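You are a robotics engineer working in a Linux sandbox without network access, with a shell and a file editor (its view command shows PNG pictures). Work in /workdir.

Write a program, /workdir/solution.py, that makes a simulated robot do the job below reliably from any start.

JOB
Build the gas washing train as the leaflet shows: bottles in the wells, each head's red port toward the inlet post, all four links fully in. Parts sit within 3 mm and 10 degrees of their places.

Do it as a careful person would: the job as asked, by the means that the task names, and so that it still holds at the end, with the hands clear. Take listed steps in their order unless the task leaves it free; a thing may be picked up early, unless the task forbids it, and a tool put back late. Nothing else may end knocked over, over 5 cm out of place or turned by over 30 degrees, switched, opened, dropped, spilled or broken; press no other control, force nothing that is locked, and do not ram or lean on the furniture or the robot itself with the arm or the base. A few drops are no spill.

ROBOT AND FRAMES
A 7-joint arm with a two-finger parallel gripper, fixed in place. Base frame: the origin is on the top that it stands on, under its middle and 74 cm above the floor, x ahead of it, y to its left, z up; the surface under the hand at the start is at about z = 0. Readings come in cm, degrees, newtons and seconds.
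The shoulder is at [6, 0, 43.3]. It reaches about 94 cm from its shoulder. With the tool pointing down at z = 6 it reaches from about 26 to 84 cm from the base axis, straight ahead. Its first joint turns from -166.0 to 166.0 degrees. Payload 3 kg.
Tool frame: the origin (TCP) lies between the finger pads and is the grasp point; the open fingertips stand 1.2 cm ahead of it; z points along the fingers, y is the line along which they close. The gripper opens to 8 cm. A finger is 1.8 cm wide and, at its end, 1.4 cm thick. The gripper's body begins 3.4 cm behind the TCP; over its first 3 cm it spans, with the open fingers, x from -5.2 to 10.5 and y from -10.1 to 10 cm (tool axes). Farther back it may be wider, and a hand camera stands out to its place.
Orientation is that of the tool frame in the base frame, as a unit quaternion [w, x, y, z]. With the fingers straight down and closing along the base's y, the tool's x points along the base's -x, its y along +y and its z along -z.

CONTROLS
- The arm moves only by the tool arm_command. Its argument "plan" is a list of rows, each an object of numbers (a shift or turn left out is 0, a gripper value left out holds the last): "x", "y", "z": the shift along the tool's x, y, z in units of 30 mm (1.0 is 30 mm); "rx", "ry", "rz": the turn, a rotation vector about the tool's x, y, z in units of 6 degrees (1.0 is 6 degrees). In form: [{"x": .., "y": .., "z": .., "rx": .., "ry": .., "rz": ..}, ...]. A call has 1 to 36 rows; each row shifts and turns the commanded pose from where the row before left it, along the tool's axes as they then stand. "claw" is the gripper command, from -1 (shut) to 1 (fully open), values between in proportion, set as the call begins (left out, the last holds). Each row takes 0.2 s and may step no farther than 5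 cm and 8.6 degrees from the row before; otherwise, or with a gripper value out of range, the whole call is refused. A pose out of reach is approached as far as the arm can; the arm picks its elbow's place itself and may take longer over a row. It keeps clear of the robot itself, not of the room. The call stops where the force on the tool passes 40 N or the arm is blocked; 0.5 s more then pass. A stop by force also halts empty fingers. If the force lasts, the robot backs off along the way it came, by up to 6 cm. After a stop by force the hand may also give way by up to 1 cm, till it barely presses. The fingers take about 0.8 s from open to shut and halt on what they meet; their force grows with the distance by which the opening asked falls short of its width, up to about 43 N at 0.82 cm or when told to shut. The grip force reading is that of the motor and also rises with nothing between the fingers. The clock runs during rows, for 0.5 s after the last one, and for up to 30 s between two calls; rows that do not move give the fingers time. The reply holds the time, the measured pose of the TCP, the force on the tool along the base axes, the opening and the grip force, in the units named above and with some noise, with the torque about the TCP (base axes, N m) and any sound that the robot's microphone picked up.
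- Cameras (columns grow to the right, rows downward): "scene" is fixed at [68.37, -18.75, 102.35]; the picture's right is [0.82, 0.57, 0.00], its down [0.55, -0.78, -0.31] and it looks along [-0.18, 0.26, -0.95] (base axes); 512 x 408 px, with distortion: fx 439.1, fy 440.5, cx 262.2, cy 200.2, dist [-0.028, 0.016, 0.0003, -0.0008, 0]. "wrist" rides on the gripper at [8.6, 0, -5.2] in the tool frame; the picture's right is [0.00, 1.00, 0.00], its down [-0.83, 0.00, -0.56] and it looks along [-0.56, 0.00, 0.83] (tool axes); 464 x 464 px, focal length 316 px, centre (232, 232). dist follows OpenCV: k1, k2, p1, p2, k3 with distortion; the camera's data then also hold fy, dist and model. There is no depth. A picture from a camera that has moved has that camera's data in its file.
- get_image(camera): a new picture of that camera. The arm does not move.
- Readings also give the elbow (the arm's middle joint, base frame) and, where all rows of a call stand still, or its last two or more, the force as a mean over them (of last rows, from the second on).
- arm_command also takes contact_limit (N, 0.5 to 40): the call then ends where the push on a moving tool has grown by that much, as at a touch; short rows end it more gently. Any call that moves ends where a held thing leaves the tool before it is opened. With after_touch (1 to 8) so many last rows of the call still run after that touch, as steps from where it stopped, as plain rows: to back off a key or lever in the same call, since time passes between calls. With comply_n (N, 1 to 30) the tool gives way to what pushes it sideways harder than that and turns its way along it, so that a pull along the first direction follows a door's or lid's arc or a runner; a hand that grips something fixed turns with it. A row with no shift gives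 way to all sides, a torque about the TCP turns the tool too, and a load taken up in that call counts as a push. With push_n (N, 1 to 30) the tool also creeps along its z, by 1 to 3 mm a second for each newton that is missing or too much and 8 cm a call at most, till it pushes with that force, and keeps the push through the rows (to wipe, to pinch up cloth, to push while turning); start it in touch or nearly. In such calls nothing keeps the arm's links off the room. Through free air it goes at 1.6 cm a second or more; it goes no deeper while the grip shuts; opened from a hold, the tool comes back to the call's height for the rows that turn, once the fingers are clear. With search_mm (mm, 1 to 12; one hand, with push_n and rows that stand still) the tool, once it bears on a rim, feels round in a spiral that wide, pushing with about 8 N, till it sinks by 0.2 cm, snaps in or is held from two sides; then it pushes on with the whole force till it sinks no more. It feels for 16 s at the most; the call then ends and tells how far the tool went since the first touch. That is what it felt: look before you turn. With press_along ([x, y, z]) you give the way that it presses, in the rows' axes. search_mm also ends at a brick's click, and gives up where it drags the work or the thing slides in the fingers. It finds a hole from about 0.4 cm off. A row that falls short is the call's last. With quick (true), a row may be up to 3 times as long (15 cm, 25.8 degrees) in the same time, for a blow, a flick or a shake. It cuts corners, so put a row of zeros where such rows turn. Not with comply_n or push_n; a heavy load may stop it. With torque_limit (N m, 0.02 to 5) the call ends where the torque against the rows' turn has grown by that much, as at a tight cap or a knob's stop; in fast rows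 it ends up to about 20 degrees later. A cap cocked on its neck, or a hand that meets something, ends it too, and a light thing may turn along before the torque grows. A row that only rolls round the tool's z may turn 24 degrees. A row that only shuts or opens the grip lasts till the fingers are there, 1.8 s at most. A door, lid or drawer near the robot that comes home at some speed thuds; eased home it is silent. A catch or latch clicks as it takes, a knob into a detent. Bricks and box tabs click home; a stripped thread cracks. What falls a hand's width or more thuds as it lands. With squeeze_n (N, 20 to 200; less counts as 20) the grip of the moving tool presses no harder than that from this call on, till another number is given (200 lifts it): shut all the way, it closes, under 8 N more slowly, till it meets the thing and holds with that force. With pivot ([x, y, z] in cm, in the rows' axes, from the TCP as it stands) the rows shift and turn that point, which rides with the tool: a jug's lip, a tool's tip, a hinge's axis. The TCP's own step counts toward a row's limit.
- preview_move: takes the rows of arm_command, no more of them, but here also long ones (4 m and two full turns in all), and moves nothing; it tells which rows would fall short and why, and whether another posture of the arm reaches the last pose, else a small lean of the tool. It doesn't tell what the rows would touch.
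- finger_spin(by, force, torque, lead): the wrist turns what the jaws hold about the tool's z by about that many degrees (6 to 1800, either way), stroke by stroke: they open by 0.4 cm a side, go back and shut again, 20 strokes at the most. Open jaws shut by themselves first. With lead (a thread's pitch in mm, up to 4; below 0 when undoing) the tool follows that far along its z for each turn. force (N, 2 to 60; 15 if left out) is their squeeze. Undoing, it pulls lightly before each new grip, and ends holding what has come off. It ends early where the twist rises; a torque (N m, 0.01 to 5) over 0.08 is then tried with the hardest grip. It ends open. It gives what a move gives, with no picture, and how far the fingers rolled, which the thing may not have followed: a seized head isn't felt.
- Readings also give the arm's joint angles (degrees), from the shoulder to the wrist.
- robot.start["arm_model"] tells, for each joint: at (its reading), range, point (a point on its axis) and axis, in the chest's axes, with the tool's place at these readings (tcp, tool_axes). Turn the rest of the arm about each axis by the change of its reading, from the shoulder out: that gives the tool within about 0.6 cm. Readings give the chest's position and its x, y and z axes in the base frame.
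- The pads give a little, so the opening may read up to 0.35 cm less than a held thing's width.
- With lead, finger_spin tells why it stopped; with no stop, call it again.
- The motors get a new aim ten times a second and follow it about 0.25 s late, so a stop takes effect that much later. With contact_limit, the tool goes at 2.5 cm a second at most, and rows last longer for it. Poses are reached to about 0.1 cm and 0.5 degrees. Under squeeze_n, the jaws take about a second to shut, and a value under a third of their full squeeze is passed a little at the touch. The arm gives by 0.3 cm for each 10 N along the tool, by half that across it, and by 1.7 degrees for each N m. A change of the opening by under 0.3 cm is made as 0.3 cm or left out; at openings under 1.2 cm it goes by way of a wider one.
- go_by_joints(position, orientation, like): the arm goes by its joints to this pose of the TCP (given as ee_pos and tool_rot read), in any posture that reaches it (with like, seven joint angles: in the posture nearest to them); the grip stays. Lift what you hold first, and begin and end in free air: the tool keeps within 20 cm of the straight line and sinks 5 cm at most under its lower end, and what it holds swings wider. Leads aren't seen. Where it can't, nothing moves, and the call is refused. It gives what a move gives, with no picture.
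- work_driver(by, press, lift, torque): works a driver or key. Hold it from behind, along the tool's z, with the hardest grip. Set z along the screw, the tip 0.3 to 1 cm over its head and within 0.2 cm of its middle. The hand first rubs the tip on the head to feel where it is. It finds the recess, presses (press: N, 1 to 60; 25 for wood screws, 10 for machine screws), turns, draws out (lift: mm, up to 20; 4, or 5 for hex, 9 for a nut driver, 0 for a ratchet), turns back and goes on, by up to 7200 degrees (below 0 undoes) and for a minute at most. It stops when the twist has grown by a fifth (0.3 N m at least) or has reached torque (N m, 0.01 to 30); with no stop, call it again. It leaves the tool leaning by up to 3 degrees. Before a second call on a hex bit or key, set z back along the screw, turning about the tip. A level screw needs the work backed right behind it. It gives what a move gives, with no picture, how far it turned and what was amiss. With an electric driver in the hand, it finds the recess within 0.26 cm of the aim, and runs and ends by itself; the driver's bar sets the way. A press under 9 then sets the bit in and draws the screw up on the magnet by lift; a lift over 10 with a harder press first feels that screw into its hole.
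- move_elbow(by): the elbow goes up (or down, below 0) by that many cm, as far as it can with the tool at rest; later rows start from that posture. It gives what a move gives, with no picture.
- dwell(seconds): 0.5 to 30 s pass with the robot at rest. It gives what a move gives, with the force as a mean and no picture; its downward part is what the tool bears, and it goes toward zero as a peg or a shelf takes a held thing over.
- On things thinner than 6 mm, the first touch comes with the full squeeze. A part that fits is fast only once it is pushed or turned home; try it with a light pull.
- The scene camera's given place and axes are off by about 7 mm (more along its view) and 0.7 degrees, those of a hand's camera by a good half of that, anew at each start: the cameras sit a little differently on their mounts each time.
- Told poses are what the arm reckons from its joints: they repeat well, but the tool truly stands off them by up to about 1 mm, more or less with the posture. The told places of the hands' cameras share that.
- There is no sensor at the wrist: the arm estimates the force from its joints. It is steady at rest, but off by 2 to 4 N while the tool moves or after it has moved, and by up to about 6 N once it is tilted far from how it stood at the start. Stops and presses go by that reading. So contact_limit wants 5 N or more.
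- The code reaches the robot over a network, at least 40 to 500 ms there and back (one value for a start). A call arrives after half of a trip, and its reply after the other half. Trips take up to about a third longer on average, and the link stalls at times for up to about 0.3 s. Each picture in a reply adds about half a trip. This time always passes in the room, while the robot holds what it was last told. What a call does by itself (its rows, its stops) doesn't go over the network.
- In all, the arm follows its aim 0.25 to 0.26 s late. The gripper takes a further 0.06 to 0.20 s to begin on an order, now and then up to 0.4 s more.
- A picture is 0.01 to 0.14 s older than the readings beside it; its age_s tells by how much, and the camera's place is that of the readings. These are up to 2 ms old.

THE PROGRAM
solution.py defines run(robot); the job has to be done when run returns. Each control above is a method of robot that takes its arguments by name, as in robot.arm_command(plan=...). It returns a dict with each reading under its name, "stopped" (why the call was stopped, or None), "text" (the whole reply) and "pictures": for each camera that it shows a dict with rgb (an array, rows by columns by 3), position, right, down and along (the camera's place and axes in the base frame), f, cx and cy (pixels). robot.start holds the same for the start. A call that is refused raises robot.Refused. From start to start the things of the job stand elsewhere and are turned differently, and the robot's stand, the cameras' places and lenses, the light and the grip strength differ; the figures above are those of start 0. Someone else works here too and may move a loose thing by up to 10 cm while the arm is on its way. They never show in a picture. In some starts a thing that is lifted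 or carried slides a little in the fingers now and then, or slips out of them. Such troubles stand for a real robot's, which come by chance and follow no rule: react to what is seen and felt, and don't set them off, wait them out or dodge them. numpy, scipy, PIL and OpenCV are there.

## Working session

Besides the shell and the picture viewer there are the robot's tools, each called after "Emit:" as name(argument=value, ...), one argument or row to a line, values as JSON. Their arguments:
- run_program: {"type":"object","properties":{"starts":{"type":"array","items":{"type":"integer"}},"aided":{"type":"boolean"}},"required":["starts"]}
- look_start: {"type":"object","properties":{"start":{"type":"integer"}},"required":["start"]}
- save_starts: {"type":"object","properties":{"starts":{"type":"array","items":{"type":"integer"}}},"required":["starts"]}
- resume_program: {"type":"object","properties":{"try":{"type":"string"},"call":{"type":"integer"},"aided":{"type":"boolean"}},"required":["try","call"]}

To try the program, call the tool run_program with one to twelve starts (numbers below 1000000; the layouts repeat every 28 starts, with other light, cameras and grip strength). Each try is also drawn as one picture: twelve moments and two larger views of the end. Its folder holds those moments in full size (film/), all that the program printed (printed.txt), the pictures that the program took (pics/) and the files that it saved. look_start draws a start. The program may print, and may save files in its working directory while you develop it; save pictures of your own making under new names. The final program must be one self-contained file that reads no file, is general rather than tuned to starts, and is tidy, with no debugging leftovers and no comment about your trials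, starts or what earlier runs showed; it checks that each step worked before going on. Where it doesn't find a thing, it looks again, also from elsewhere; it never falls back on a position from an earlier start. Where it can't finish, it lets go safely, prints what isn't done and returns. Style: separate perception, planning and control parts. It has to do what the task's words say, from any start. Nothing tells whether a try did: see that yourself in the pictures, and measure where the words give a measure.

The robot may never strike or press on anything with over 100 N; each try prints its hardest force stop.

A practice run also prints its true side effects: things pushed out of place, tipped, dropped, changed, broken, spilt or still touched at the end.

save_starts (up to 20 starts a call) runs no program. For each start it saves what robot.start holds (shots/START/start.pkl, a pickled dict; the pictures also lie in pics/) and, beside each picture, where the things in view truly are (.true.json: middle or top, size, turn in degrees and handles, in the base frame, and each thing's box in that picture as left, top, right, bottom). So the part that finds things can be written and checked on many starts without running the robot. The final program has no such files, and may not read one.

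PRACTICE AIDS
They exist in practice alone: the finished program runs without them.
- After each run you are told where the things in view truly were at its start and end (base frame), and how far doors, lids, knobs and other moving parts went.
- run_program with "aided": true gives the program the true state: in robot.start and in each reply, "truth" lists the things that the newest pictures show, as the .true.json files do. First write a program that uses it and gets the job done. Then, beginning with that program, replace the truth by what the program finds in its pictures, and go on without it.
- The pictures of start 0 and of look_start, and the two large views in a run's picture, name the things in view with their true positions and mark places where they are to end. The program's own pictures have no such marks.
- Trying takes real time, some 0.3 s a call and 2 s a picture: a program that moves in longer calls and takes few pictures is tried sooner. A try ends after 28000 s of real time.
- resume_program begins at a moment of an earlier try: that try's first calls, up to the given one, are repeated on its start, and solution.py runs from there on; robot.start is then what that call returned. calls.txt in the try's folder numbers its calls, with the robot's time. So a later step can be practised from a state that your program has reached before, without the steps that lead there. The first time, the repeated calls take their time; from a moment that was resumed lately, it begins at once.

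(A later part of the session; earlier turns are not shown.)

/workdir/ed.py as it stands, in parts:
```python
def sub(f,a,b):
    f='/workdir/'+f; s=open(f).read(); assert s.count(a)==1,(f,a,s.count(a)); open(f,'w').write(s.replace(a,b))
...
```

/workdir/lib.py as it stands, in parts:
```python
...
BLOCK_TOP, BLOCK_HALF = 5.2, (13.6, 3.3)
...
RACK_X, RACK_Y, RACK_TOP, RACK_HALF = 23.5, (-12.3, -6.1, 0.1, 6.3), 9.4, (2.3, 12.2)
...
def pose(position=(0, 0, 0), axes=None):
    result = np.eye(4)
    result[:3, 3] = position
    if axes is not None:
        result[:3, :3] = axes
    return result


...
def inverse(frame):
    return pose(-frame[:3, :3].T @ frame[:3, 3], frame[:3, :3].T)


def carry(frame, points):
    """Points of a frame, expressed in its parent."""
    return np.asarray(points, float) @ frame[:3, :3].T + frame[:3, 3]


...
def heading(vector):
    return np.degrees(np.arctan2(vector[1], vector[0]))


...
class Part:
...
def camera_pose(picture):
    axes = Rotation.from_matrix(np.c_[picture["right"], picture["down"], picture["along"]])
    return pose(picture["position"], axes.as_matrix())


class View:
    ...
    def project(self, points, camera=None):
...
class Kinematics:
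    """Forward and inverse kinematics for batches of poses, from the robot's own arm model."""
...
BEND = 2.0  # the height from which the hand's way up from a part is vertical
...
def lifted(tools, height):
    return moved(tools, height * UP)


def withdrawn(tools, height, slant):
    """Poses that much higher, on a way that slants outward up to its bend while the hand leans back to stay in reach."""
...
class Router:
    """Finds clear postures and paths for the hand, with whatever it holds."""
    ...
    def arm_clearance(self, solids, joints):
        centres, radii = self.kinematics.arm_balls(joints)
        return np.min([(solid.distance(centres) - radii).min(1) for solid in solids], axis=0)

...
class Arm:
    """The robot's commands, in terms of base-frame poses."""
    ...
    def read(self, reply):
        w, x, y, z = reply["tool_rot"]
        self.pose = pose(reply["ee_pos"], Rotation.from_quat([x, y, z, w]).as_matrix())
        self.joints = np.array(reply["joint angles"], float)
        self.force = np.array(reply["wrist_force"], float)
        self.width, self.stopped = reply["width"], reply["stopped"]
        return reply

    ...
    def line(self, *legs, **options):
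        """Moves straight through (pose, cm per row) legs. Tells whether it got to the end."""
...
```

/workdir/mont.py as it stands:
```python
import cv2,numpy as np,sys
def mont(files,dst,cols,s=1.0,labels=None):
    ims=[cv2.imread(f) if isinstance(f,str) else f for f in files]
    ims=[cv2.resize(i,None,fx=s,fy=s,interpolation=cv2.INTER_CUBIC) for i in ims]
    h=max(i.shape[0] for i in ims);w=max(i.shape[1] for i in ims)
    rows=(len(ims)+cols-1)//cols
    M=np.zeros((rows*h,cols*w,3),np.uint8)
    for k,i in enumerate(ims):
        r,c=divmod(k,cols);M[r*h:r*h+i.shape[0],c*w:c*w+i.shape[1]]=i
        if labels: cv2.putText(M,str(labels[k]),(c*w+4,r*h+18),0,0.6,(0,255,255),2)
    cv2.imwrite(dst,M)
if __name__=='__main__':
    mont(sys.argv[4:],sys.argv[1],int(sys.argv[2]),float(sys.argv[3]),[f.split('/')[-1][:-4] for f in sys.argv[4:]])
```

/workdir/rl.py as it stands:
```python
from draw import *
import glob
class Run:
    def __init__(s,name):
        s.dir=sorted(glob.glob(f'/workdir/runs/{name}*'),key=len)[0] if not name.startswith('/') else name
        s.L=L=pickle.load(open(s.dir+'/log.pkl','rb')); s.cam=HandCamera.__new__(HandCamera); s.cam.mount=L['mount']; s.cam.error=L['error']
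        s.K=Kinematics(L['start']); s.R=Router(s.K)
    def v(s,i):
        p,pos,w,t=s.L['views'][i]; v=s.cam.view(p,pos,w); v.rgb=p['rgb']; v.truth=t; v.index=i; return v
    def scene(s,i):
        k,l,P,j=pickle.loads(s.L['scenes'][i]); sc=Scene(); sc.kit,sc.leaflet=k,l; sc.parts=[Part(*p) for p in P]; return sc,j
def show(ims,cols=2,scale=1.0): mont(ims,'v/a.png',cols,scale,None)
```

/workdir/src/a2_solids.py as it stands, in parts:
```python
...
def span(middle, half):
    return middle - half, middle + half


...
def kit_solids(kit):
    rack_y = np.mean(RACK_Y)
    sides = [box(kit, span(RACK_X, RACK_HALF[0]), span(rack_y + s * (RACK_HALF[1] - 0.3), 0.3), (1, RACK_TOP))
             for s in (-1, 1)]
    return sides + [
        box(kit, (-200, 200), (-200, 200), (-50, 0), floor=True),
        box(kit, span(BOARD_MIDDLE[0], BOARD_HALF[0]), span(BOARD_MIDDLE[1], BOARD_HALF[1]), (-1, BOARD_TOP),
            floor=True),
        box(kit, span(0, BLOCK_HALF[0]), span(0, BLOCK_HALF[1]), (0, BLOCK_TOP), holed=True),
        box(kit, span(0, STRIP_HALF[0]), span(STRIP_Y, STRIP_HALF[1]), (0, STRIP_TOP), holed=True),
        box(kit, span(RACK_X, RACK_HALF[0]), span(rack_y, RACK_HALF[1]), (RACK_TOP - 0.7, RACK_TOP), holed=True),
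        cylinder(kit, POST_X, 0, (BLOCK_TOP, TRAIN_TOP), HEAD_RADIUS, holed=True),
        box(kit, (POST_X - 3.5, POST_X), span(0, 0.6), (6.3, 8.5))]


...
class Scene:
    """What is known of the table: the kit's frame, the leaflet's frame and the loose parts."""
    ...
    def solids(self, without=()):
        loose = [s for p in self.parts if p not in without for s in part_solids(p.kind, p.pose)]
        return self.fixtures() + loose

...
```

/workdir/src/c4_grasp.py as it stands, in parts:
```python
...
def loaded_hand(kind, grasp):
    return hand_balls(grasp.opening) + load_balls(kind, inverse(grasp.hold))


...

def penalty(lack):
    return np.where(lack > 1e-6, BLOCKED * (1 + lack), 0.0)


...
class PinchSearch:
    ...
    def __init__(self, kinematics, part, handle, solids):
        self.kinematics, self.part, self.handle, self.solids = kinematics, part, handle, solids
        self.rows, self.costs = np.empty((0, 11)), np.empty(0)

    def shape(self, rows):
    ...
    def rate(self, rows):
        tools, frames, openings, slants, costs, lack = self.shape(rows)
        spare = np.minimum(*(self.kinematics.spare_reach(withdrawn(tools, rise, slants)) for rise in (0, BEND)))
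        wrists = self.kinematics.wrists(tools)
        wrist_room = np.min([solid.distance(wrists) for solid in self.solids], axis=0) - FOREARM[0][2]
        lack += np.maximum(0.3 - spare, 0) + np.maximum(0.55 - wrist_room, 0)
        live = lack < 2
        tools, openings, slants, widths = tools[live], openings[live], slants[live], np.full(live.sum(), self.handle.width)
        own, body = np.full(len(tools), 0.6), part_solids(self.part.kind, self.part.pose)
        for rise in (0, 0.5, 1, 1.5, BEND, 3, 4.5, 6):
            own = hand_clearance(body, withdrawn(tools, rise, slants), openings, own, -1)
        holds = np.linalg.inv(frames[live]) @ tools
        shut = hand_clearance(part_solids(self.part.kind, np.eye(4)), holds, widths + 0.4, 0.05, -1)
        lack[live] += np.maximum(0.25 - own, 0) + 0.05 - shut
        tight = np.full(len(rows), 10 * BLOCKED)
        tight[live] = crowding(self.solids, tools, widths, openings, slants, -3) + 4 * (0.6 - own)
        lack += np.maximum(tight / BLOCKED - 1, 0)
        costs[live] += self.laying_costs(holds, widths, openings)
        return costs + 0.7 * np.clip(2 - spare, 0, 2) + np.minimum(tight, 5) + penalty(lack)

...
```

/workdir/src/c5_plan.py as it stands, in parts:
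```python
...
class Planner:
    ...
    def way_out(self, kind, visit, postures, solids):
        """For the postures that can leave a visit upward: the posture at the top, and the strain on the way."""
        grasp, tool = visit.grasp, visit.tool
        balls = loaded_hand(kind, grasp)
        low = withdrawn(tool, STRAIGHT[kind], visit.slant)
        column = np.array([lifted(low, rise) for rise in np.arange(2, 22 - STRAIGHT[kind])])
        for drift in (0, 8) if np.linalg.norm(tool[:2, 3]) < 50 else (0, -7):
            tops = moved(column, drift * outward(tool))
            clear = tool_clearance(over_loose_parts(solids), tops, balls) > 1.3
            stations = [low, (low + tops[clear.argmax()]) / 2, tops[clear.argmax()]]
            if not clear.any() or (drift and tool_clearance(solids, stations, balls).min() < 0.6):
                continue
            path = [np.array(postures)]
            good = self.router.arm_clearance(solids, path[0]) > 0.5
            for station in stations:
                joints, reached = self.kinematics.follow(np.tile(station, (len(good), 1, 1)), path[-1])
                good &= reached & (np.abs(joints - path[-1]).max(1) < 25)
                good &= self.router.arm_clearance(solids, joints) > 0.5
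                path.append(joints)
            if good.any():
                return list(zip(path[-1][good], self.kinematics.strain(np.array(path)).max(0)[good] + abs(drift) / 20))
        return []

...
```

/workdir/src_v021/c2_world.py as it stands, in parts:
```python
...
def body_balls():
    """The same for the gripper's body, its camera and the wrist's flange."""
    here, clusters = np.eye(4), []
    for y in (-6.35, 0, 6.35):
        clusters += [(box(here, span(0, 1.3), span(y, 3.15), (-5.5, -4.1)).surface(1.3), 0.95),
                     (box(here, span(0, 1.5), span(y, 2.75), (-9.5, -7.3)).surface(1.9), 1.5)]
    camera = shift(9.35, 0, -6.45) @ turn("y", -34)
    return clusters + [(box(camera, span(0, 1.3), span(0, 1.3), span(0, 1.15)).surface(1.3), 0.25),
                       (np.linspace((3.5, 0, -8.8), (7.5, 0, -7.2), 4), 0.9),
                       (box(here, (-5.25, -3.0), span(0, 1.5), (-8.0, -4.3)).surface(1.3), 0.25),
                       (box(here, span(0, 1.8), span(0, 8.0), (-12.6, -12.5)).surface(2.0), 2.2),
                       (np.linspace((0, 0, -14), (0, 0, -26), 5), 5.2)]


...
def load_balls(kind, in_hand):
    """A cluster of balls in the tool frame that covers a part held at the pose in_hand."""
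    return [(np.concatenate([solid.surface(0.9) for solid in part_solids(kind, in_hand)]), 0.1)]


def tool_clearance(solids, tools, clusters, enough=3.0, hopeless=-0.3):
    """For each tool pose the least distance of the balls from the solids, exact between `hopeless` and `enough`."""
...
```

```bash
cd /workdir && cp -r src src_v024 && cat > p1.py <<'E'
from ed import *
sub('src/a2_solids.py','(RACK_TOP - 0.7, RACK_TOP)','(RACK_TOP - 1.0, RACK_TOP)')
sub('src/c2_world.py','span(0, 1.5), (-8.0, -4.3))','span(0, 1.5), (-8.3, -4.3))')
sub('src/c4_grasp.py','''def penalty(lack):''','''def apart_from(solids, kind, frame):
    """Those of the solids that are near a part without touching it."""
    body = load_balls(kind, np.eye(4))
    return [solid for solid in solids if not solid.floor and 0.4 < tool_clearance([solid], frame, body, 9.0)[0] < 9]


def headroom(solids, kind, frames, tools, slants):
    """The room that a part has on its way up, if it is held at each frame and tool pose."""
    body, in_hand = load_balls(kind, np.eye(4)), np.linalg.inv(tools) @ frames
    return np.min([tool_clearance(solids, withdrawn(tools, rise, slants) @ in_hand, body, 1.0, -3)
                   for rise in (BEND, 3.5, 5, 7, 9)], axis=0)


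def penalty(lack):''')
sub('src/c4_grasp.py','''        self.rows, self.costs = np.empty((0, 11)), np.empty(0)
''','''        self.overhead = [s for s in apart_from(solids, part.kind, part.pose) if s.frame[2, 3] > BLOCK_TOP]
        self.rows, self.costs = np.empty((0, 11)), np.empty(0)
''')
sub('src/c4_grasp.py','''        lack[live] += np.maximum(0.25 - own, 0) + 0.05 - shut
''','''        above = headroom(self.overhead, self.part.kind, frames[live], tools, slants)
        lack[live] += np.maximum(0.25 - own, 0) + 0.05 - shut + np.maximum(0.35 - above, 0)
''')
sub('src/c4_grasp.py','''+ 4 * (0.6 - own)
''','''+ 4 * (0.6 - own) + 2 * (1 - above)
''')
sub('src/c5_plan.py','''        balls = loaded_hand(kind, grasp)
        low = withdrawn''','''        if headroom(apart_from(solids, kind, visit.frame), kind, visit.frame, tool, visit.slant)[0] < 0.2:
            return []
        balls = loaded_hand(kind, grasp)
        low = withdrawn''')
E
python3 p1.py && python3 build.py && export OMP_NUM_THREADS=1 && (python3 t6.py 1 2 > o1.txt 2>&1 & python3 t6.py 13 17 > o2.txt 2>&1; wait); cat o1.txt o2.txt
```

```text
1 0 link (-8.4,-7.8,1.0) t0 -> (12.0,9.0,1.0)  w1.3 lean 0/0 c 2.4 1.7 r 1 2 14s
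1 1 link (0.1,-8.6,1.0) t0 -> (6.0,-7.5,1.0)  w1.3 lean 0/0 c 0.2 2.7 r 1 2 14s
1 3 bottle (-32.1,6.3,1.6) t90 -> (-28.2,-13.2,2.6) PINCH o5.7 s1.24 a4 w3.2 lean 2/2 c 3.9 2.0 r 1 2 6s
1 4 bottle (-28.2,-13.2,2.6) t90 -> SEAT  w3.2 lean 32/58 c 1.1 1.2 r 2 3 1s
1 5 bottle (-0.8,11.4,1.7) t81 -> (-23.7,-7.3,2.6) PINCH o4.9 s0.00 a2 w3.2 lean 1/8 c 1.0 2.2 r 2 2 6s
1 6 bottle (-23.7,-7.3,2.6) t90 -> SEAT  w3.2 lean 48/42 c 2.7 2.8 r 2 2 2s
1 STUCK [('link', '(32.4,-1.4,1.0)', 93)]
2 0 link (6.8,-7.3,1.0) t0 -> (12.0,9.0,1.0)  w1.3 lean 0/0 c 0.8 1.4 r 1 2 10s
2 1 link (-2.4,-8.2,1.0) t0 -> (-18.0,9.0,1.0)  w1.3 lean 15/15 c 1.8 1.9 r 1 3 10s
2 13 link (30.9,-11.2,1.6) t90 -> (-22.7,-9.0,1.6) PINCH o7.4 s0.00 a15 w1.8 lean 14/10 c 6.4 2.5 r 1 2 19s
2 14 link (-22.7,-9.0,1.6) t90 -> (-18.0,-14.5,1.0)  w4.4 lean 50/40 c 1.1 3.3 r 3 3 5s
2 done 16 moves 48s
13 10 link (17.5,-9.0,1.0) t0 -> (-18.0,-14.5,1.0) PINCH o5.2 s0.00 a4 w1.3 lean 39/39 c 2.6 2.4 r 2 2 53s
13 12 link (31.5,7.5,1.6) t90 -> (-22.6,-9.0,2.4) PINCH o5.4 s1.50 a45 w0.6 lean 22/22 c 14.0 5.2 r 1 2 37s
13 13 link (-22.6,-9.0,2.4) t90 -> (-18.0,6.0,1.0)  w4.4 lean 52/38 c 0.8 2.5 r 2 3 3s
13 done 15 moves 188s
17 0 link (-5.6,-6.7,1.0) t0 -> (-18.0,9.0,1.0)  w1.3 lean 0/0 c 1.7 0.5 r 1 3 13s
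17 1 link (2.2,-8.1,1.0) t0 -> (12.0,9.0,1.0)  w1.3 lean 15/15 c 1.2 1.6 r 2 3 13s
17 2 bottle (-31.2,4.7,1.6) t90 -> (-27.5,10.3,2.6) PINCH o6.6 s0.00 a0 w3.2 lean 2/2 c 1.6 3.2 r 2 2 5s
17 3 bottle (-27.5,10.3,2.6) t90 -> (-19.4,-6.7,2.6) PINCH o5.6 s0.00 a3 w3.2 lean 18/18 c 1.7 3.1 r 2 3 31s
17 4 bottle (-19.4,-6.7,2.6) t90 -> SEAT  w3.2 lean 32/58 c 1.5 1.2 r 1 3 1s
17 14 link (-14.8,-17.6,1.6) t90 -> (-24.5,-0.3,1.6) PINCH o5.3 s0.00 a5 w1.8 lean 12/12 c 1.9 1.2 r 2 2 53s
17 15 link (-24.5,-0.3,1.6) t90 -> (-21.5,6.0,1.0)  w4.4 lean 50/40 c 0.8 1.4 r 2 3 41s
17 17 link (31.4,-22.7,0.6) t90 -> (-24.5,-0.3,1.6) PINCH o3.9 s0.00 a20 w1.8 lean 22/20 c 6.9 2.1 r 1 3 39s
17 18 link (-24.5,-0.3,1.6) t90 -> (-21.5,6.0,1.0)  w4.4 lean 50/40 c 0.8 1.4 r 2 3 3s
17 done 20 moves 203s
```

```bash
cd /workdir && cat t30.py t33.py; cat > t35.py <<'E'
from truth import *
np.set_printoptions(precision=2,suppress=True)
for s in (1,13,2,17):
    sc=pickle.load(open(f'scenes/{s}.pkl','rb'))
    print(s,'kit',sc.kit[:3,3],heading(sc.kit[:3,0]).round(1))
    for p in sc.parts:
        q=inverse(sc.kit)@p.pose
        if p.kind=='link' and q[0,3]>24:
            for nm,pt in (('tipA',(-1.9,0,0)),('tipB',(1.9,0,0)),('cornerA',(-1.9,0,3.6)),('cornerB',(1.9,0,3.6)),('grip',(0,0,3.6))):
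                b=carry(p.pose,pt); print('  ',nm,'kit',carry(q,pt),'base',b,'r %.1f'%np.hypot(*b[:2]))
E
python3 t35.py; ls shots/1 shots/13 pics | head -20
```

```text
from truth import *
import sys,time
s=int(sys.argv[1]); sc,q=pickle.load(open(f'scenes/stuck{s}.pkl','rb')); sc.suspects=[]
K=Kinematics(start(s)); p=[p for p in sc.parts if not p.seated][0]; L=inverse(sc.kit)@p.pose
print([(p.kind) for p in sc.parts if not p.seated]); print(L.round(2)); print('legs',carry(L,[(-1.9,0,0),(1.9,0,0),(-1.9,0,3.3),(1.9,0,3.3),(0,0,3.6)]))
sol=sc.solids(without=[p])+[under_rack(sc.kit)]; rnd=np.random.default_rng(1)
for h in HANDLES['link']:
    S=PinchSearch(K,p,h,sol)
    for _ in range(8): S.breed(rnd)
    i=S.costs.argmin(); T,F,o,sl,c,lack=S.shape(S.rows[i:i+1]); t=inverse(sc.kit)@T[0]
    print('w%.1f cost %.1f'%(h.width,S.costs[i]),'tcp',t[:3,3],'z',t[:3,2],'x',t[:3,0],'open %.1f'%o[0],'spare %.2f'%K.spare_reach(T)[0],'room %.2f'%hand_clearance([x for x in sol if not x.floor],T,o,np.array([3.]),-3)[0],'drag %.1f'%(2.5*S.rows[i,8]**3),S.rows[i,3:8])
from truth import *
import sys,time
s=int(sys.argv[1]); sc,q=pickle.load(open(f'scenes/stuck{s}.pkl','rb')); sc.suspects=[]
K=Kinematics(start(s)); R=Router(K); P=Planner(R,sc); p=[p for p in sc.parts if not p.seated][0]
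sol=sc.solids(without=[p]); t0=time.time()
V=P.picks(p,sol,False); print(len(V),'%.0fs'%(time.time()-t0))
for v in V[:6]:
    t=inverse(sc.kit)@v.tool
    po=K.postures([v.tool])[0]
    print('c%.1f w%.1f sl %.2f'%(v.cost,v.grasp.width,v.slant),t[:3,3],t[:3,2],'post',len(po),'armcl',[R.arm_clearance(sol,x).round(1) for x in po],'out',len(P.way_out(p.kind,v,po,sol)) if po else None)
W=P.waiting_places(p,False); print('places',len(W))
for v in list(P.reachable(p.kind,V,sol,q))[:3]:
    print(v.cost,v.joints.round(),R.has_route(sol,q,v.joints,hand_balls(v.grasp.opening)),P.place(p,v,W,v.joints) is not None)
for v in V[:3]:
    x=K.postures([v.tool])[0][0]; c,r=K.arm_balls(x); print(x.round())
    for so in sol:
        d=(so.distance(c)-r)[0]
        if d.min()<1.5: print('  ',carry(inverse(sc.kit),so.frame[:3,3]).round(1),so.half.round(1),'ball',d.argmin(),carry(inverse(sc.kit),c[0,d.argmin()]).round(1),'%.1f'%d.min())
1 kit [54.49 13.62  0.01] -0.1
   tipA kit [34.19 -1.75  0.5 ] base [88.68 11.83  0.51] r 89.5
   tipB kit [30.62 -0.97  1.52] base [85.1  12.61  1.52] r 86.0
   cornerA kit [34.91  1.77  0.32] base [89.4  15.35  0.32] r 90.7
   cornerB kit [31.33  2.55  1.34] base [85.82 16.13  1.34] r 87.3
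   grip kit [33.12  2.16  0.83] base [87.61 15.74  0.83] r 89.0
13 kit [54.52  8.72 -0.  ] 0.0
   tipA kit [30.13  8.81  1.64] base [84.65 17.53  1.64] r 86.4
   tipB kit [32.82  6.12  1.64] base [87.33 14.85  1.64] r 88.6
   cornerA kit [27.58  6.26  1.64] base [82.1  14.99  1.64] r 83.5
   cornerB kit [30.27  3.57  1.64] base [84.79 12.3   1.64] r 85.7
   grip kit [28.93  4.92  1.64] base [83.45 13.65  1.64] r 84.6
2 kit [54.46  8.74 -0.  ] 0.0
   tipA kit [ 32.82 -11.5    1.64] base [87.3  -2.73  1.64] r 87.3
   tipB kit [ 29.07 -10.89   1.64] base [83.54 -2.13  1.64] r 83.6
   cornerA kit [ 32.25 -15.05   1.64] base [86.72 -6.29  1.64] r 86.9
   cornerB kit [ 28.5  -14.44   1.64] base [82.97 -5.68  1.64] r 83.2
   grip kit [ 30.37 -14.75   1.64] base [84.85 -5.99  1.64] r 85.1
17 kit [59.49 13.7  -0.  ] -0.0
   tipA kit [ 31.69 -24.6    0.64] base [ 91.18 -10.9    0.64] r 91.8
   tipB kit [ 31.18 -20.83   0.64] base [90.66 -7.14  0.64] r 90.9
   cornerA kit [ 28.13 -25.08   0.64] base [ 87.61 -11.39   0.64] r 88.3
   cornerB kit [ 27.61 -21.32   0.64] base [87.1  -7.62  0.64] r 87.4
   grip kit [ 27.87 -23.2    0.64] base [87.35 -9.51  0.64] r 87.9
pics:

shots/1:
pics
start.pkl

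shots/13:
pics
start.pkl
```

```bash
cd /workdir && grep -n "link (3[0-9]\|link (2[5-9]" runs/021_start29/dev.txt runs/021_start57/dev.txt runs/021_start41/dev.txt runs/021_start69/dev.txt | cut -c1-200 | grep -E "MOVE|confirm" ; grep -A14 "MOVE.*link (3[0-9]" runs/021_start29/dev.txt | cut -c1-190 | head -40;  grep -A12 "MOVE.*link (3[0-9]" runs/021_start57/dev.txt | cut -c1-190 | head -40
```

```text
runs/021_start29/dev.txt:288:1030.7 #599 MOVE 21 link (32.36 -1.37 0.87 t88.8 y169.8) PARK (-22.65 -9.01 1.64 t90.0 y30.0) PINCH w1.8 lean 24/37 cost 8.4 2.5 cpu 15
runs/021_start57/dev.txt:246: 808.8 #505 MOVE 18 link (32.34 -1.35 0.86 t89.0 y169.0) PARK (-22.65 -9.01 1.64 t90.0 y30.0) PINCH w1.8 lean 22/35 cost 11.9 2.5 cpu 15
runs/021_start41/dev.txt:146: 430.0 #298 MOVE 12 link (31.46 7.50 1.64 t90.0 y135.1) PARK (-22.65 -9.01 1.64 t90.0 y-150.0) PINCH w0.6 lean 25/25 cost 9.5 2.7 cpu 23
runs/021_start41/dev.txt:162: 528.5 #336 MOVE 14 link (31.45 7.52 1.64 t90.0 y135.5) PARK (-26.49 -9.85 1.64 t90.0 y-120.0) PINCH w0.6 lean 25/25 cost 8.9 2.7 cpu 21
runs/021_start69/dev.txt:155: 552.3 #312 MOVE 13 link (31.46 7.52 1.64 t90.0 y134.9) PARK (-21.50 -12.20 1.64 t90.0 y180.0) PINCH w0.6 lean 24/24 cost 8.8 2.8 cpu 21
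1030.7 #599 MOVE 21 link (32.36 -1.37 0.87 t88.8 y169.8) PARK (-22.65 -9.01 1.64 t90.0 y30.0) PINCH w1.8 lean 24/37 cost 8.4 2.5 cpu 15
1051.3 #603   confirm v166 link  [0.88 0.5 ] d [0.01 0.09 0.  ] (32.30 -1.26 0.87 t88.8 y168.8) ERR[-0.01  0.04  0.  ] tt90
1055.6 #605   confirm v167 link  [0.76 0.36] d [-0.01  0.03  0.  ] (32.32 -1.31 0.92 t89.7 y169.2) ERR[-0.02 -0.    0.02] tt90
1074.2 #616   stop: stopped in row 6: the held thing left the tool; the commanded pose is  F [1.1, 0.4, -1.7] w 0.0 at [33.83, 1.59, 9.23]
1074.2 #616   forget link (-22.64 -8.99 8.17 t89.9 y30.1)
1074.2 #616 TROUBLE the link is not in the fingers
1080.8 #621   POSTURE [21, -4, 0, 138, -2, 88, -14] got [14, -4, 6, 138, -2, 88, -14]
1082.6 #623   POSTURE [18, 5, -3, 124, -16, 74, -41] got [11, 5, 4, 124, -17, 75, -41]
1084.5 #625   forget link (-22.18 -9.01 2.84 t102.5 y34.4)
1096.1 #631 STOCK 175 views; missing []
1096.1 #631     link (-22.72 -9.15 1.64 t90.0 y-151.1) level
1096.1 #631 MOVE 22 link (-22.72 -9.15 1.64 t90.0 y-151.1) PARK (-18.00 6.00 1.00 t0.0 y180.0)  w4.4 lean 50/40 cost 1.0 2.1 cpu 3
1106.2 #635   confirm v175 link  [0.88 0.67] d [-0.04  0.04  0.  ] (-22.75 -9.10 1.64 t90.0 y-151.3) ERR[ 0.06 -0.05 -0.07] tt90
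1110.0 #637   confirm v176 link  [0.88 0.67] d [-0.03  0.03  0.  ] (-22.83 -9.10 1.64 t90.0 y-150.4) ERR[ 0.02 -0.04 -0.07] tt90
1126.3 #646   held v177 [0.85 0.63] d [-0.03  0.03 -0.01] rot [-0. -0.  0.] ERR[ 0.1  -0.07  0.04] tt1 w 4.25
 808.8 #505 MOVE 18 link (32.34 -1.35 0.86 t89.0 y169.0) PARK (-22.65 -9.01 1.64 t90.0 y30.0) PINCH w1.8 lean 22/35 cost 11.9 2.5 cpu 15
 829.2 #508   confirm v130 link  [0.88 0.42] d [-0.02  0.02  0.  ] (32.27 -1.32 0.86 t89.0 y168.3) ERR[-0.07  0.01  0.01] tt90
 833.0 #510   confirm v131 link  [0.74 0.33] d [-0.02  0.03  0.  ] (32.30 -1.32 0.93 t89.8 y168.7) ERR[-0.06  0.01  0.04] tt90
 858.4 #524   stop: stopped in row 18: the force on the tool changed by as much as was ask F [0.3, -0.2, 3.1] w 1.73 at [33.96, 1.68, 3.06]
 861.9 #526   forget link (-22.65 -9.01 1.64 t90.0 y30.0)
 870.6 #533 STOCK 137 views; missing []
 870.6 #533     link (-22.92 -9.20 1.64 t90.0 y-150.5) level
 870.6 #533 MOVE 19 link (-22.92 -9.20 1.64 t90.0 y-150.5) PARK (-18.00 6.00 1.00 t0.0 y180.0)  w4.4 lean 50/40 cost 0.9 2.1 cpu 3
 880.0 #537   confirm v137 link  [0.76 0.67] d [-0.04 -0.03  0.  ] (-22.95 -9.23 1.64 t90.0 y-150.5) ERR[ 0.03  0.   -0.06] tt90
 883.5 #539   confirm v138 link  [0.74 0.67] d [0.04 0.02 0.  ] (-22.91 -9.21 1.64 t90.0 y-150.6) ERR[ 0.08  0.02 -0.06] tt90
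 898.9 #548   held v139 [0.76 0.6 ] d [0.01 0.01 0.02] rot [-0.  0.  0.] ERR[ 0.06 -0.06  0.06] tt0 w 4.24
 902.2 #550   held v140 [0.82 0.4 ] d [ 0.02 -0.    0.01] rot [ 0. -0. -0.] ERR[ 0.02 -0.03 -0.04] tt0 w 4.24
 909.0 #555   confirm v141 link  [0.88 0.56] d [0.04 0.05 0.  ] (-17.96 6.05 1.00 t0.0 y-179.0) ERR[ 0.04 -0.06 -0.05] tt0
```

View /workdir/runs/021_start29/film/00_0s.png

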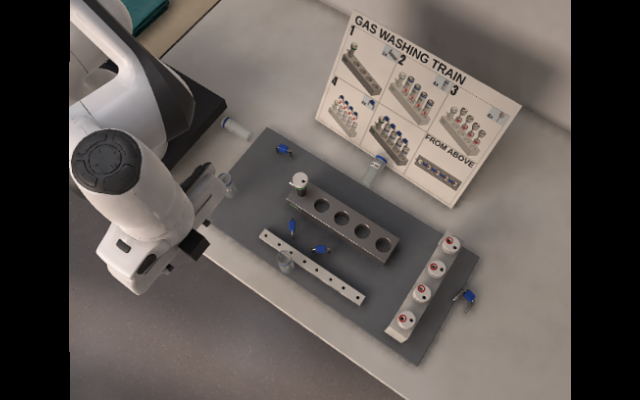

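```bash
cd /workdir && cat draw.py | head -50; cat > t36.py <<'E'
from rl import *
import glob
np.set_printoptions(precision=2,suppress=True)
res=[]
for d in sorted(glob.glob('runs/021_*')):
    r=Run(d.split('/')[1]); kit=r.L['kit']
    for i,(p,pos,w,t) in enumerate(r.L['views']):
        C=camera_pose(p); e=carry(inverse(kit),C[:3,3])
        for side in (-1,1):
            for y in (-9,-3,3):
                pt=np.array([RACK_X+side*2.3,y,9.0]); v=e-pt; dist=np.linalg.norm(v)
                loc=carry(inverse(C),carry(kit,pt))
                if loc[2]>1 and abs(loc[0]/loc[2])<0.65 and abs(loc[1]/loc[2])<0.65 and v[0]*side>0:
                    res.append((316/dist*np.hypot(v[0],v[1])/dist*abs(v[0])/np.hypot(v[0],v[1]),d,i,side,y))
res.sort(reverse=True)
for x in res[:14]: print(x)
E
python3 t36.py
```

```text
from truth import *
from mont import mont
def crops(V,parts,points=None,n=6,size=220,cm=12):
    ims=[]
    for i,p in enumerate(parts):
        c=carry(p.pose,[0,0,{'link':2.25,'bottle':4.3,'head':-1}[p.kind]]) if points is None else points[i]
        row=[]
        for v in V:
            if v.shows(v.project(c)) and len(row)<n:
                q=v.project(c); z=size/(cm*v.scale(c)); M=np.array([[z,0,size/2-z*q[0]],[0,z,size/2-z*q[1]]])
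                im=cv2.warpAffine(v.rgb[...,::-1].copy(),M,(size,size),flags=cv2.INTER_CUBIC)
                for o in part_outlines(p.kind,v,p.pose,.2,[]):
                    for x in o.pixels: cv2.circle(im,tuple(np.rint(x*z+M[:,2]).astype(int)),1,(0,0,255),-1)
                    for x in v.project(carry(p.pose,o.points)): cv2.circle(im,tuple(np.rint(x*z+M[:,2]).astype(int)),1,(0,255,0),-1)
                row.append(im)
        ims+=row+[np.zeros((size,size,3),np.uint8)]*(n-len(row))
    mont(ims,'v/a.png',n,1.0,None)
def wire(im,v,solids,z,col=(0,255,0)):
    for s in solids:
        if s.round: segs=[(a,b) for h in (-1,1) for C in [circle(s.half[0],24,(0,0,h*s.half[2]))] for a,b in zip(C,np.roll(C,1,0))]
        else:
            C=np.array(list(itertools.product((-1,1),repeat=3)))
            segs=[(a*s.half,b*s.half) for a in C for b in C if np.abs(a-b).sum()==2]
        for a,b in segs:
            P=v.project(carry(s.frame,np.linspace(a,b,8)))
            for p,q in zip(P,P[1:]):
                if np.abs(np.r_[p,q]).max()<999: cv2.line(im,tuple(np.rint(p*z+z/2-.5).astype(int)),tuple(np.rint(q*z+z/2-.5).astype(int)),col,1,cv2.LINE_AA)
def big(v,z): return cv2.resize(v.rgb[...,::-1].copy(),None,fx=z,fy=z,interpolation=cv2.INTER_CUBIC)
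(np.float64(17.27826790983671), 'runs/021_start53', 101, -1, 3)
(np.float64(16.19313806919198), 'runs/021_start53', 88, -1, -3)
(np.float64(16.168946178554197), 'runs/021_start69', 109, 1, -3)
(np.float64(16.130087389859483), 'runs/021_start69', 115, 1, -3)
(np.float64(15.962042930638031), 'runs/021_start41', 91, 1, -3)
(np.float64(15.92657656573624), 'runs/021_start69', 83, 1, -3)
(np.float64(15.852598647587671), 'runs/021_start41', 15, 1, -3)
(np.float64(15.844824285065203), 'runs/021_start41', 85, 1, -3)
(np.float64(15.711846471768897), 'runs/021_start69', 15, 1, -3)
(np.float64(15.637139572073952), 'runs/021_start69', 121, 1, -3)
(np.float64(15.560084481306898), 'runs/021_start69', 103, 1, -3)
(np.float64(15.556779825958877), 'runs/021_start69', 97, 1, -3)
(np.float64(15.510648384070578), 'runs/021_start69', 127, 1, -3)
(np.float64(15.44312950109487), 'runs/021_start69', 91, 1, -3)
```

```bash
cd /workdir && cat > t37.py <<'E'
from rl import *
# rectify the plate's edge face: columns y, rows z
ims=[]
for n,i,side in (('021_start53',101,-1),('021_start53',88,-1),('021_start69',109,1),('021_start41',91,1),('021_start41',85,1)):
    r=Run(n); v=r.v(i); kit=r.L['kit']
    ys=np.arange(-16,10,0.03); zs=np.arange(10.4,7.0,-0.03)
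    G=np.stack(np.broadcast_arrays(RACK_X+side*2.3,ys[None,:],zs[:,None]),-1)
    P=v.project(carry(kit,G)).astype(np.float32)
    im=cv2.remap(v.rgb[...,::-1].copy(),P[...,0],P[...,1],cv2.INTER_CUBIC)
    for z,c in ((9.4,(0,255,0)),(8.7,(0,255,255)),(8.4,(0,0,255))):
        row=int(round((10.4-z)/0.03)); im[row,::12]=c; im[row,1::12]=c
    ims.append(im)
cv2.imwrite('v/a.png',np.vstack(ims))
E
python3 t37.py
```

```text
(no output)
```

View /workdir/v/a.png

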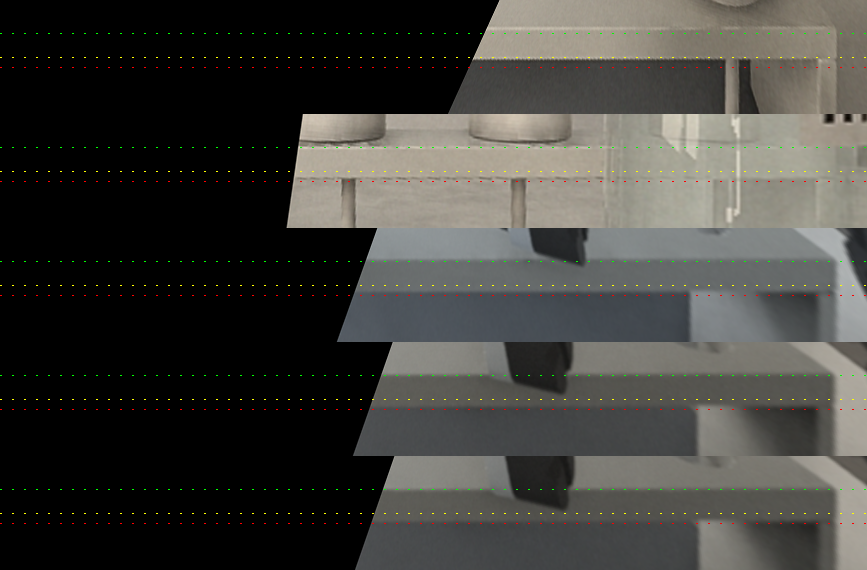

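```bash
cd /workdir && sed -n 603,611p runs/021_start29/calls.txt | cut -c1-300; echo; grep -A12 "MOVE 12 link" runs/021_start41/dev.txt | cut -c1-220;  grep -A8 "MOVE 14 link" runs/021_start41/dev.txt | cut -c1-220; grep -A8 "MOVE 13 link" runs/021_start69/dev.txt | cut -c1-220; cat exp10.py; cat runs/024_start41/printed.txt | head -60
```

```text
603 1051.5 s get_image
604 1055.6 s arm_command
605 1055.7 s get_image
606 1057.0 s arm_command
607 1059.1 s arm_command
608 1060.7 s arm_command
609 1062.4 s arm_command
610 1064.1 s arm_command
611 1065.4 s go_by_joints

 430.0 #298 MOVE 12 link (31.46 7.50 1.64 t90.0 y135.1) PARK (-22.65 -9.01 1.64 t90.0 y-150.0) PINCH w0.6 lean 25/25 cost 9.5 2.7 cpu 23
 457.1 #301   confirm v78 link  [0.79 0.08] d [-0.01  0.01  0.  ] (31.42 7.55 1.64 t90.0 y135.8) ERR[-0.08  0.15  0.03] tt90
 461.0 #303   confirm v79 link HIDDEN [0. 0.] d [0. 0. 0.] (31.42 7.55 1.64 t90.0 y135.8) ERR[-0.08  0.15  0.03] tt90
 464.3 #305   stop: stopped in row 10: the force on the tool changed by as much as was ask F [-0.3, -2.1, -2.5] w 4.56 at [88.02, 14.72, 3.25]
 467.1 #306   stop: stopped in row 11: the force on the tool changed by as much as was ask F [0.1, -2.1, -0.6] w 4.56 at [88.75, 14.98, 3.99]
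 467.1 #306   forget link (31.42 7.55 1.64 t90.0 y135.8)
 467.1 #306 TROUBLE the hand met something on its way to the link
 478.3 #316   forget link (31.50 7.46 1.64 t90.0 y134.2)
 489.3 #323 STOCK 86 views; missing []
 489.3 #323     link (31.46 7.52 1.64 t90.0 y135.5) level
 489.3 #323 MOVE none
 489.3 #323   forget link (31.46 7.52 1.64 t90.0 y135.5)
 489.3 #323 TROUBLE no way was found to go on
 528.5 #336 MOVE 14 link (31.45 7.52 1.64 t90.0 y135.5) PARK (-26.49 -9.85 1.64 t90.0 y-120.0) PINCH w0.6 lean 25/25 cost 8.9 2.7 cpu 21
 553.1 #339   confirm v92 link  [0.82 0.17] d [-0.04  0.03  0.  ] (31.38 7.59 1.64 t90.0 y136.3) ERR[-0.1   0.18  0.03] tt90
 557.0 #341   confirm v93 link HIDDEN [0. 0.] d [0. 0. 0.] (31.38 7.59 1.64 t90.0 y136.3) ERR[-0.1   0.18  0.03] tt90
 583.5 #356   stop: stopped in row 19: the force on the tool changed by as much as was ask F [0.0, -0.5, 1.2] w 0.51 at [29.12, 0.42, 2.49]
 587.0 #358   forget link (-26.49 -9.85 1.64 t90.0 y-120.0)
 603.3 #368 STOCK 99 views; missing []
 603.3 #368     link (-26.18 -10.18 1.64 t90.0 y-119.8) level
 603.3 #368 MOVE 15 link (-26.18 -10.18 1.64 t90.0 y-119.8) PARK (-18.00 -14.50 1.00 t0.0 y60.0)  w4.4 lean 50/40 cost 1.0 2.6 cpu 3
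 613.9 #373   confirm v99 link  [0.88 0.58] d [ 0.03 -0.06  0.  ] (-26.11 -10.16 1.64 t90.0 y-121.1) ERR[-0.01 -0.02  0.03] tt90
 552.3 #312 MOVE 13 link (31.46 7.52 1.64 t90.0 y134.9) PARK (-21.50 -12.20 1.64 t90.0 y180.0) PINCH w0.6 lean 24/24 cost 8.8 2.8 cpu 21
 577.5 #315   confirm v84 link  [0.79 0.25] d [-0.05  0.07  0.  ] (31.42 7.58 1.64 t90.0 y134.7) ERR[-0.07  0.08  0.04] tt90
 581.8 #317   confirm v85 link HIDDEN [0. 0.] d [0. 0. 0.] (31.42 7.58 1.64 t90.0 y134.7) ERR[-0.07  0.08  0.04] tt90
 585.9 #319   stop: stopped in row 10: the force on the tool changed by as much as was ask F [-1.8, 1.8, -0.5] w 4.25 at [87.41, 14.52, 2.82]
 588.6 #321   forget link (32.73 7.81 1.64 t90.0 y94.4)
 588.6 #321 TROUBLE the link is not in the fingers
 606.1 #334   forget link (30.91 7.50 1.92 t88.3 y-55.0)
 618.6 #341 STOCK 92 views; missing []
 618.6 #341     link (30.95 7.54 1.64 t90.0 y125.2) level
import pickle
np.set_printoptions(precision=2,suppress=True,linewidth=200)
def run(robot):
    L=pickle.load(open('/workdir/runs/021_start41/log.pkl','rb'))
    st=dict(L['start']); st.update({k:v for k,v in robot.start.items() if k in ('ee_pos','tool_rot','joint angles','wrist_force','width','stopped')}); 
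    arm=Arm.__new__(Arm); arm.robot=robot; arm.kinematics=Kinematics(L['start']); arm.router=Router(arm.kinematics); arm.read(robot.start); arm.aim=arm.pose; arm.shut=False
    k,l,P,j=pickle.loads(L['scenes'][12]); sc=Scene(); sc.kit,sc.leaflet=k,l; sc.parts=[Part(*p) for p in P]
    sol=sc.solids(without=[p for p in sc.parts if not p.seated]); ki=inverse(k)

    print(robot.start['text'][:900])
    top=arm.pose; sl=1.5
    for h in np.arange(0,-1.01,-0.125):
        T=withdrawn(top,h,sl); ok=arm.line((T,0.5),contact_limit=15); arm.read(robot.dwell(seconds=0.6))
        hc=[(round(float(tool_clearance([s],arm.pose,hand_balls(arm.width),3,-3)[0]),2),carry(ki,s.frame[:3,3]).round(1).tolist()) for s in sol]
        ac=[(round(float(arm.router.arm_clearance([s],arm.joints)[0]),2),carry(ki,s.frame[:3,3]).round(1).tolist()) for s in sol]
        print(h,ok,carry(ki,arm.pose[:3,3]),'err',arm.pose[:3,3]-T[:3,3],'lean %.1f'%angle_between(arm.pose[:3,2],-UP),'F',arm.force,'q',arm.joints.round(),min(hc),min(ac))
        if np.linalg.norm(arm.force)>12: break
    robot.get_image(camera='scene')
time_s: 464.3
ee_pos: [88.03, 14.75, 3.27]
tool_rot: [-0.005, 0.972, 0.027, 0.233]
wrist_force: [-0.3, -2.1, -2.5]
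moment: [0.25, -0.19, 0.0]
width: 4.56
gripper_force: 0.2
joint angles: [10.2, 85.9, -0.1, 46.0, -9.0, 21.6, -165.4]
elbow: [37.6, 5.69, 37.3]
joints allow a turn about the tool's z of: [310.0, -50.0]
chest position: [-0.02, -0.01, 43.31]
chest axes: [[1.0, 0.0, 0.0], [0.0, 1.0, 0.0], [0.0, 0.0, 1.0]]
stopped in row 10: the force on the tool changed by as much as was asked; the commanded pose now lies on the row's line, as far along as the tool got
0.0 True [33.6   6.04  3.17] err [ 0.04  0.01 -0.01] lean 26.6 F [ 0.  -2.5 -4.5] q [  10.   86.    0.   45.   -9.   22. -166.] (0.26, [23.5, -3.0, 9.0]) (0.9, [11.3, 0.1, 11.8])
-0.125 True [33.43  6.05  3.  ] err [ 0.05  0.05 -0.06] lean 25.7 F [ 4.9 -2.3 -2.9] q [  10.   86.    1.   45.   -9.   24. -166.] (0.21, [23.5, -3.0, 9.0]) (1.01, [11.3, 0.1, 11.8])
-0.25 True [33.28  6.01  2.89] err [ 0.09  0.04 -0.04] lean 25.0 F [ 4.4 -2.3 -5.2] q [  10.   86.    1.   45.   -9.   24. -166.] (0.17, [23.5, -3.0, 9.0]) (1.17, [11.3, 0.1, 11.8])
-0.375 True [33.09  5.99  2.75] err [ 0.08  0.05 -0.06] lean 24.5 F [ 4.5 -1.  -4.2] q [  10.   86.    0.   45.   -9.   25. -166.] (0.16, [23.5, -3.0, 9.0]) (1.13, [11.3, 0.1, 11.8])
-0.5 False [33.    5.98  2.69] err [0.18 0.07 0.01] lean 24.6 F [-0.7  0.2 -3.7] q [  10.   86.    1.   46.   -9.   24. -166.] (0.21, [23.5, -3.0, 9.0]) (1.01, [11.3, 0.1, 11.8])
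-0.625 False [32.66  5.95  2.5 ] err [ 0.02  0.07 -0.06] lean 23.8 F [ 3.6 -0.6 -5.3] q [  10.   85.    1.   47.   -9.   24. -166.] (0.28, [23.5, -3.0, 9.0]) (0.85, [11.3, 0.1, 11.8])
-0.75 False [32.5   5.89  2.42] err [ 0.05  0.05 -0.01] lean 23.9 F [-0.3 -0.6 -5.2] q [  10.   84.    1.   49.   -9.   24. -166.] (0.17, [23.5, -3.0, 9.0]) (0.72, [11.3, 0.1, 11.8])
-0.875 True [32.36  5.76  2.32] err [ 0.09 -0.05  0.02] lean 22.8 F [ 4.8 -0.3 -7.4] q [  10.   84.    1.   48.   -9.   25. -165.] (0.19, [23.5, -3.0, 9.0]) (1.0, [11.3, 0.1, 11.8])
-1.0 True [32.19  5.68  2.2 ] err [ 0.11 -0.1   0.02] lean 22.3 F [ 7.   0.7 -7.9] q [  10.   84.    0.   48.   -9.   26. -166.] (0.06, [23.5, -3.0, 9.0]) (1.06, [11.3, 0.1, 11.8])
```

```bash
cd /workdir && sed -i 's/(RACK_TOP - 1.0, RACK_TOP)/(RACK_TOP - 0.9, RACK_TOP)/' src/a2_solids.py && sed -i 's/span(0, 1.5), (-8.3, -4.3))/span(0, 1.5), (-8.0, -4.3))/' src/c2_world.py && cat > exp11.py <<'E'
import pickle
np.set_printoptions(precision=2,suppress=True,linewidth=200)
def run(robot):
    L=pickle.load(open('/workdir/runs/021_start41/log.pkl','rb'))
    arm=Arm.__new__(Arm); arm.robot=robot; arm.kinematics=Kinematics(L['start']); arm.router=Router(arm.kinematics); arm.read(robot.start); arm.aim=arm.pose; arm.shut=False
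    k,l,P,j=pickle.loads(L['scenes'][12]); sc=Scene(); sc.kit,sc.leaflet=k,l; sc.parts=[Part(*p) for p in P]
    sol=sc.solids(without=[p for p in sc.parts if not p.seated]); ki=inverse(k)
    def rep(tag):
        arm.read(robot.dwell(seconds=0.6))
        e=carry(inverse(arm.pose),carry(k,[(25.8,y,z) for z in (8.5,9.4) for y in np.arange(-8,9.2,0.1)])).reshape(2,-1,3)
        lo=e[0][np.abs(e[0][:,1]).argmin()]; hi=e[1][np.abs(e[1][:,1]).argmin()]
        print(tag,carry(ki,arm.pose[:3,3]),'err',arm.pose[:3,3]-arm.aim[:3,3],'F',arm.force,'edge in tool',lo[[0,2]],hi[[0,2]],'arm %.1f'%arm.router.arm_clearance(sol,arm.joints)[0])
    base=arm.pose.copy(); print(carry(ki,base[:3,3]))
    R=withdrawn(base,-1.0,1.5) if base[2,3]<3.5 else withdrawn(withdrawn(lifted(base,3.25-base[2,3]),0,0),-1.0,1.5)
    def at(x,z): return pose(carry(k,(x,5.9,z)),R[:3,:3])
    arm.line((at(33.9,2.8),0.5),(at(33.9,2.0),0.5)); rep('in')
    for x in (33.4,32.8,32.2):
        arm.line((at(x,1.9),0.5)); rep('x%.1f'%x)
        for z in np.arange(2.0,3.6,0.12):
            arm.line((at(x,z),0.5)); rep('  up')
            if np.linalg.norm(arm.force)>13: break
        if x>32.5: arm.line((at(x,1.9),0.5))
E
python3 build.py exp11.py
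```

```text
(no output)
```

Emit:
resume_program(
  try="021_start41",
  call=305,
)

```text
start 41: the program ran to its end; ended at 498 s after 34 calls; force stops 0; side effects: traps board is still touched; picture: runs/025_start41/film.png
truly, at the start (base frame, cm): gas washing bottle middle [32.8, 16.6, 5.3], turned -163.0 degrees; bottle head middle [78.0, -3.6, 6.9], turned 25.0 degrees; tube link middle [72.0, -0.4, 3.3], turned -139.0 degrees; gas washing bottle middle [26.7, 15.8, 5.3], turned -63.0 degrees; bottle head middle [78.0, 2.6, 6.9], turned -40.0 degrees; tube link middle [63.0, 0.5, 3.3], turned 141.0 degrees; gas washing bottle middle [48.3, 16.9, 5.3], turned 72.0 degrees; bottle head middle [78.0, 8.8, 6.9], turned 15.0 degrees; tube link middle [55.0, 1.0, 3.3], turned -82.0 degrees; gas washing bottle middle [27.8, 0.2, 5.3], turned 0.0 degrees; bottle head middle [78.0, 15.0, 6.9], turned -20.0 degrees; tube link middle [84.4, 14.5, 1.7], turned -45.0 degrees; bottle block middle [54.0, 8.7, 6.9], turned 0.0 degrees; gas train kit board middle [54.5, 5.7, 4.7], turned 0.0 degrees
truly, at the end (base frame, cm): gas washing bottle middle [60.1, 8.7, 6.5], turned 173.0 degrees; bottle head middle [48.9, 8.7, 8.3], turned 1.0 degrees; tube link middle [51.7, 8.7, 13.9], turned 180.0 degrees; gas washing bottle middle [54.5, 8.6, 6.5], turned 150.0 degrees; bottle head middle [60.2, 8.7, 8.3], turned 0.0 degrees; tube link middle [57.3, 8.7, 13.9], turned -179.0 degrees; gas washing bottle middle [65.7, 8.7, 6.5], turned 56.0 degrees; bottle head middle [65.8, 8.7, 8.3], turned 0.0 degrees; tube link middle [63.0, 8.7, 13.9], turned 0.0 degrees; gas washing bottle middle [48.9, 8.7, 6.5], turned -100.0 degrees; bottle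 head middle [54.6, 8.6, 8.3], turned 0.0 degrees; tube link middle [84.4, 14.5, 1.7], turned -45.0 degrees; gas train leaflet middle [63.4, 35.7, 13.3], turned -12.0 degrees; gas train kit board middle [54.5, 5.7, 4.7], turned 0.0 degrees; bottle block middle [54.0, 8.7, 6.9], turned 0.0 degrees
[33.56  6.03  3.18]
in [33.67  5.98  2.54] err [-0.23  0.08  0.54] F [-1.2 -1.  -0.6] edge in tool [-5.02 -8.51] [-4.68 -9.34] arm 2.1
x33.4 [33.11  5.91  2.41] err [-0.29  0.01  0.51] F [-0.2 -1.9 -0.5] edge in tool [-4.45 -8.41] [-4.11 -9.25] arm 1.7
  up [33.11  5.92  2.51] err [-0.29  0.02  0.51] F [-0.5 -2.4 -1.1] edge in tool [-4.49 -8.32] [-4.14 -9.15] arm 1.7
  up [33.15  5.98  2.61] err [-0.25  0.08  0.49] F [-1.1 -1.6 -3. ] edge in tool [-4.53 -8.26] [-4.18 -9.09] arm 1.8
  up [33.18  5.98  2.64] err [-0.22  0.08  0.4 ] F [-1.3 -1.9 -3.9] edge in tool [-4.55 -8.26] [-4.2  -9.09] arm 1.8
  up [33.22  5.98  2.68] err [-0.18  0.08  0.32] F [-1.8 -2.  -6.2] edge in tool [-4.55 -8.26] [-4.19 -9.09] arm 1.7
  up [33.3   6.    2.76] err [-0.1   0.1   0.28] F [-1.  -1.8 -8.8] edge in tool [-4.62 -8.24] [-4.27 -9.06] arm 1.7
  up [33.29  5.98  2.76] err [-0.11  0.08  0.16] F [  6.1  -0.1 -12.1] edge in tool [-4.63 -8.23] [-4.27 -9.05] arm 1.8
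x32.8 [32.56  5.94  2.36] err [-0.24  0.04  0.46] F [ 2.6 -1.3 -3.5] edge in tool [-3.9  -8.26] [-3.56 -9.09] arm 1.2
  up [32.64  5.97  2.41] err [-0.16  0.07  0.41] F [ 0.1 -1.3 -4.4] edge in tool [-3.95 -8.27] [-3.59 -9.1 ] arm 1.3
  up [32.67  5.97  2.45] err [-0.13  0.07  0.33] F [-0.3 -1.9 -5.8] edge in tool [-3.97 -8.25] [-3.62 -9.08] arm 1.2
  up [32.61  5.9   2.44] err [-0.19  0.    0.2 ] F [ 8.3 -0.8 -9.4] edge in tool [-3.95 -8.22] [-3.6  -9.05] arm 1.3
  up [32.61  5.9   2.44] err [-0.19  0.    0.08] F [  8.6  -1.1 -10.5] edge in tool [-3.93 -8.23] [-3.58 -9.06] arm 1.4
x32.2 [32.09  5.91  2.16] err [-0.11  0.01  0.26] F [ 8.3 -2.5 -7.5] edge in tool [-3.43 -8.25] [-3.09 -9.08] arm 0.9
  up [32.09  5.9   2.16] err [-0.11  0.    0.16] F [ 8.6 -2.1 -8.2] edge in tool [-3.43 -8.25] [-3.09 -9.08] arm 1.1
  up [32.07  5.87  2.16] err [-0.13 -0.03  0.04] F [ 12.1  -1.5 -11.9] edge in tool [-3.42 -8.23] [-3.08 -9.07] arm 1.1
```

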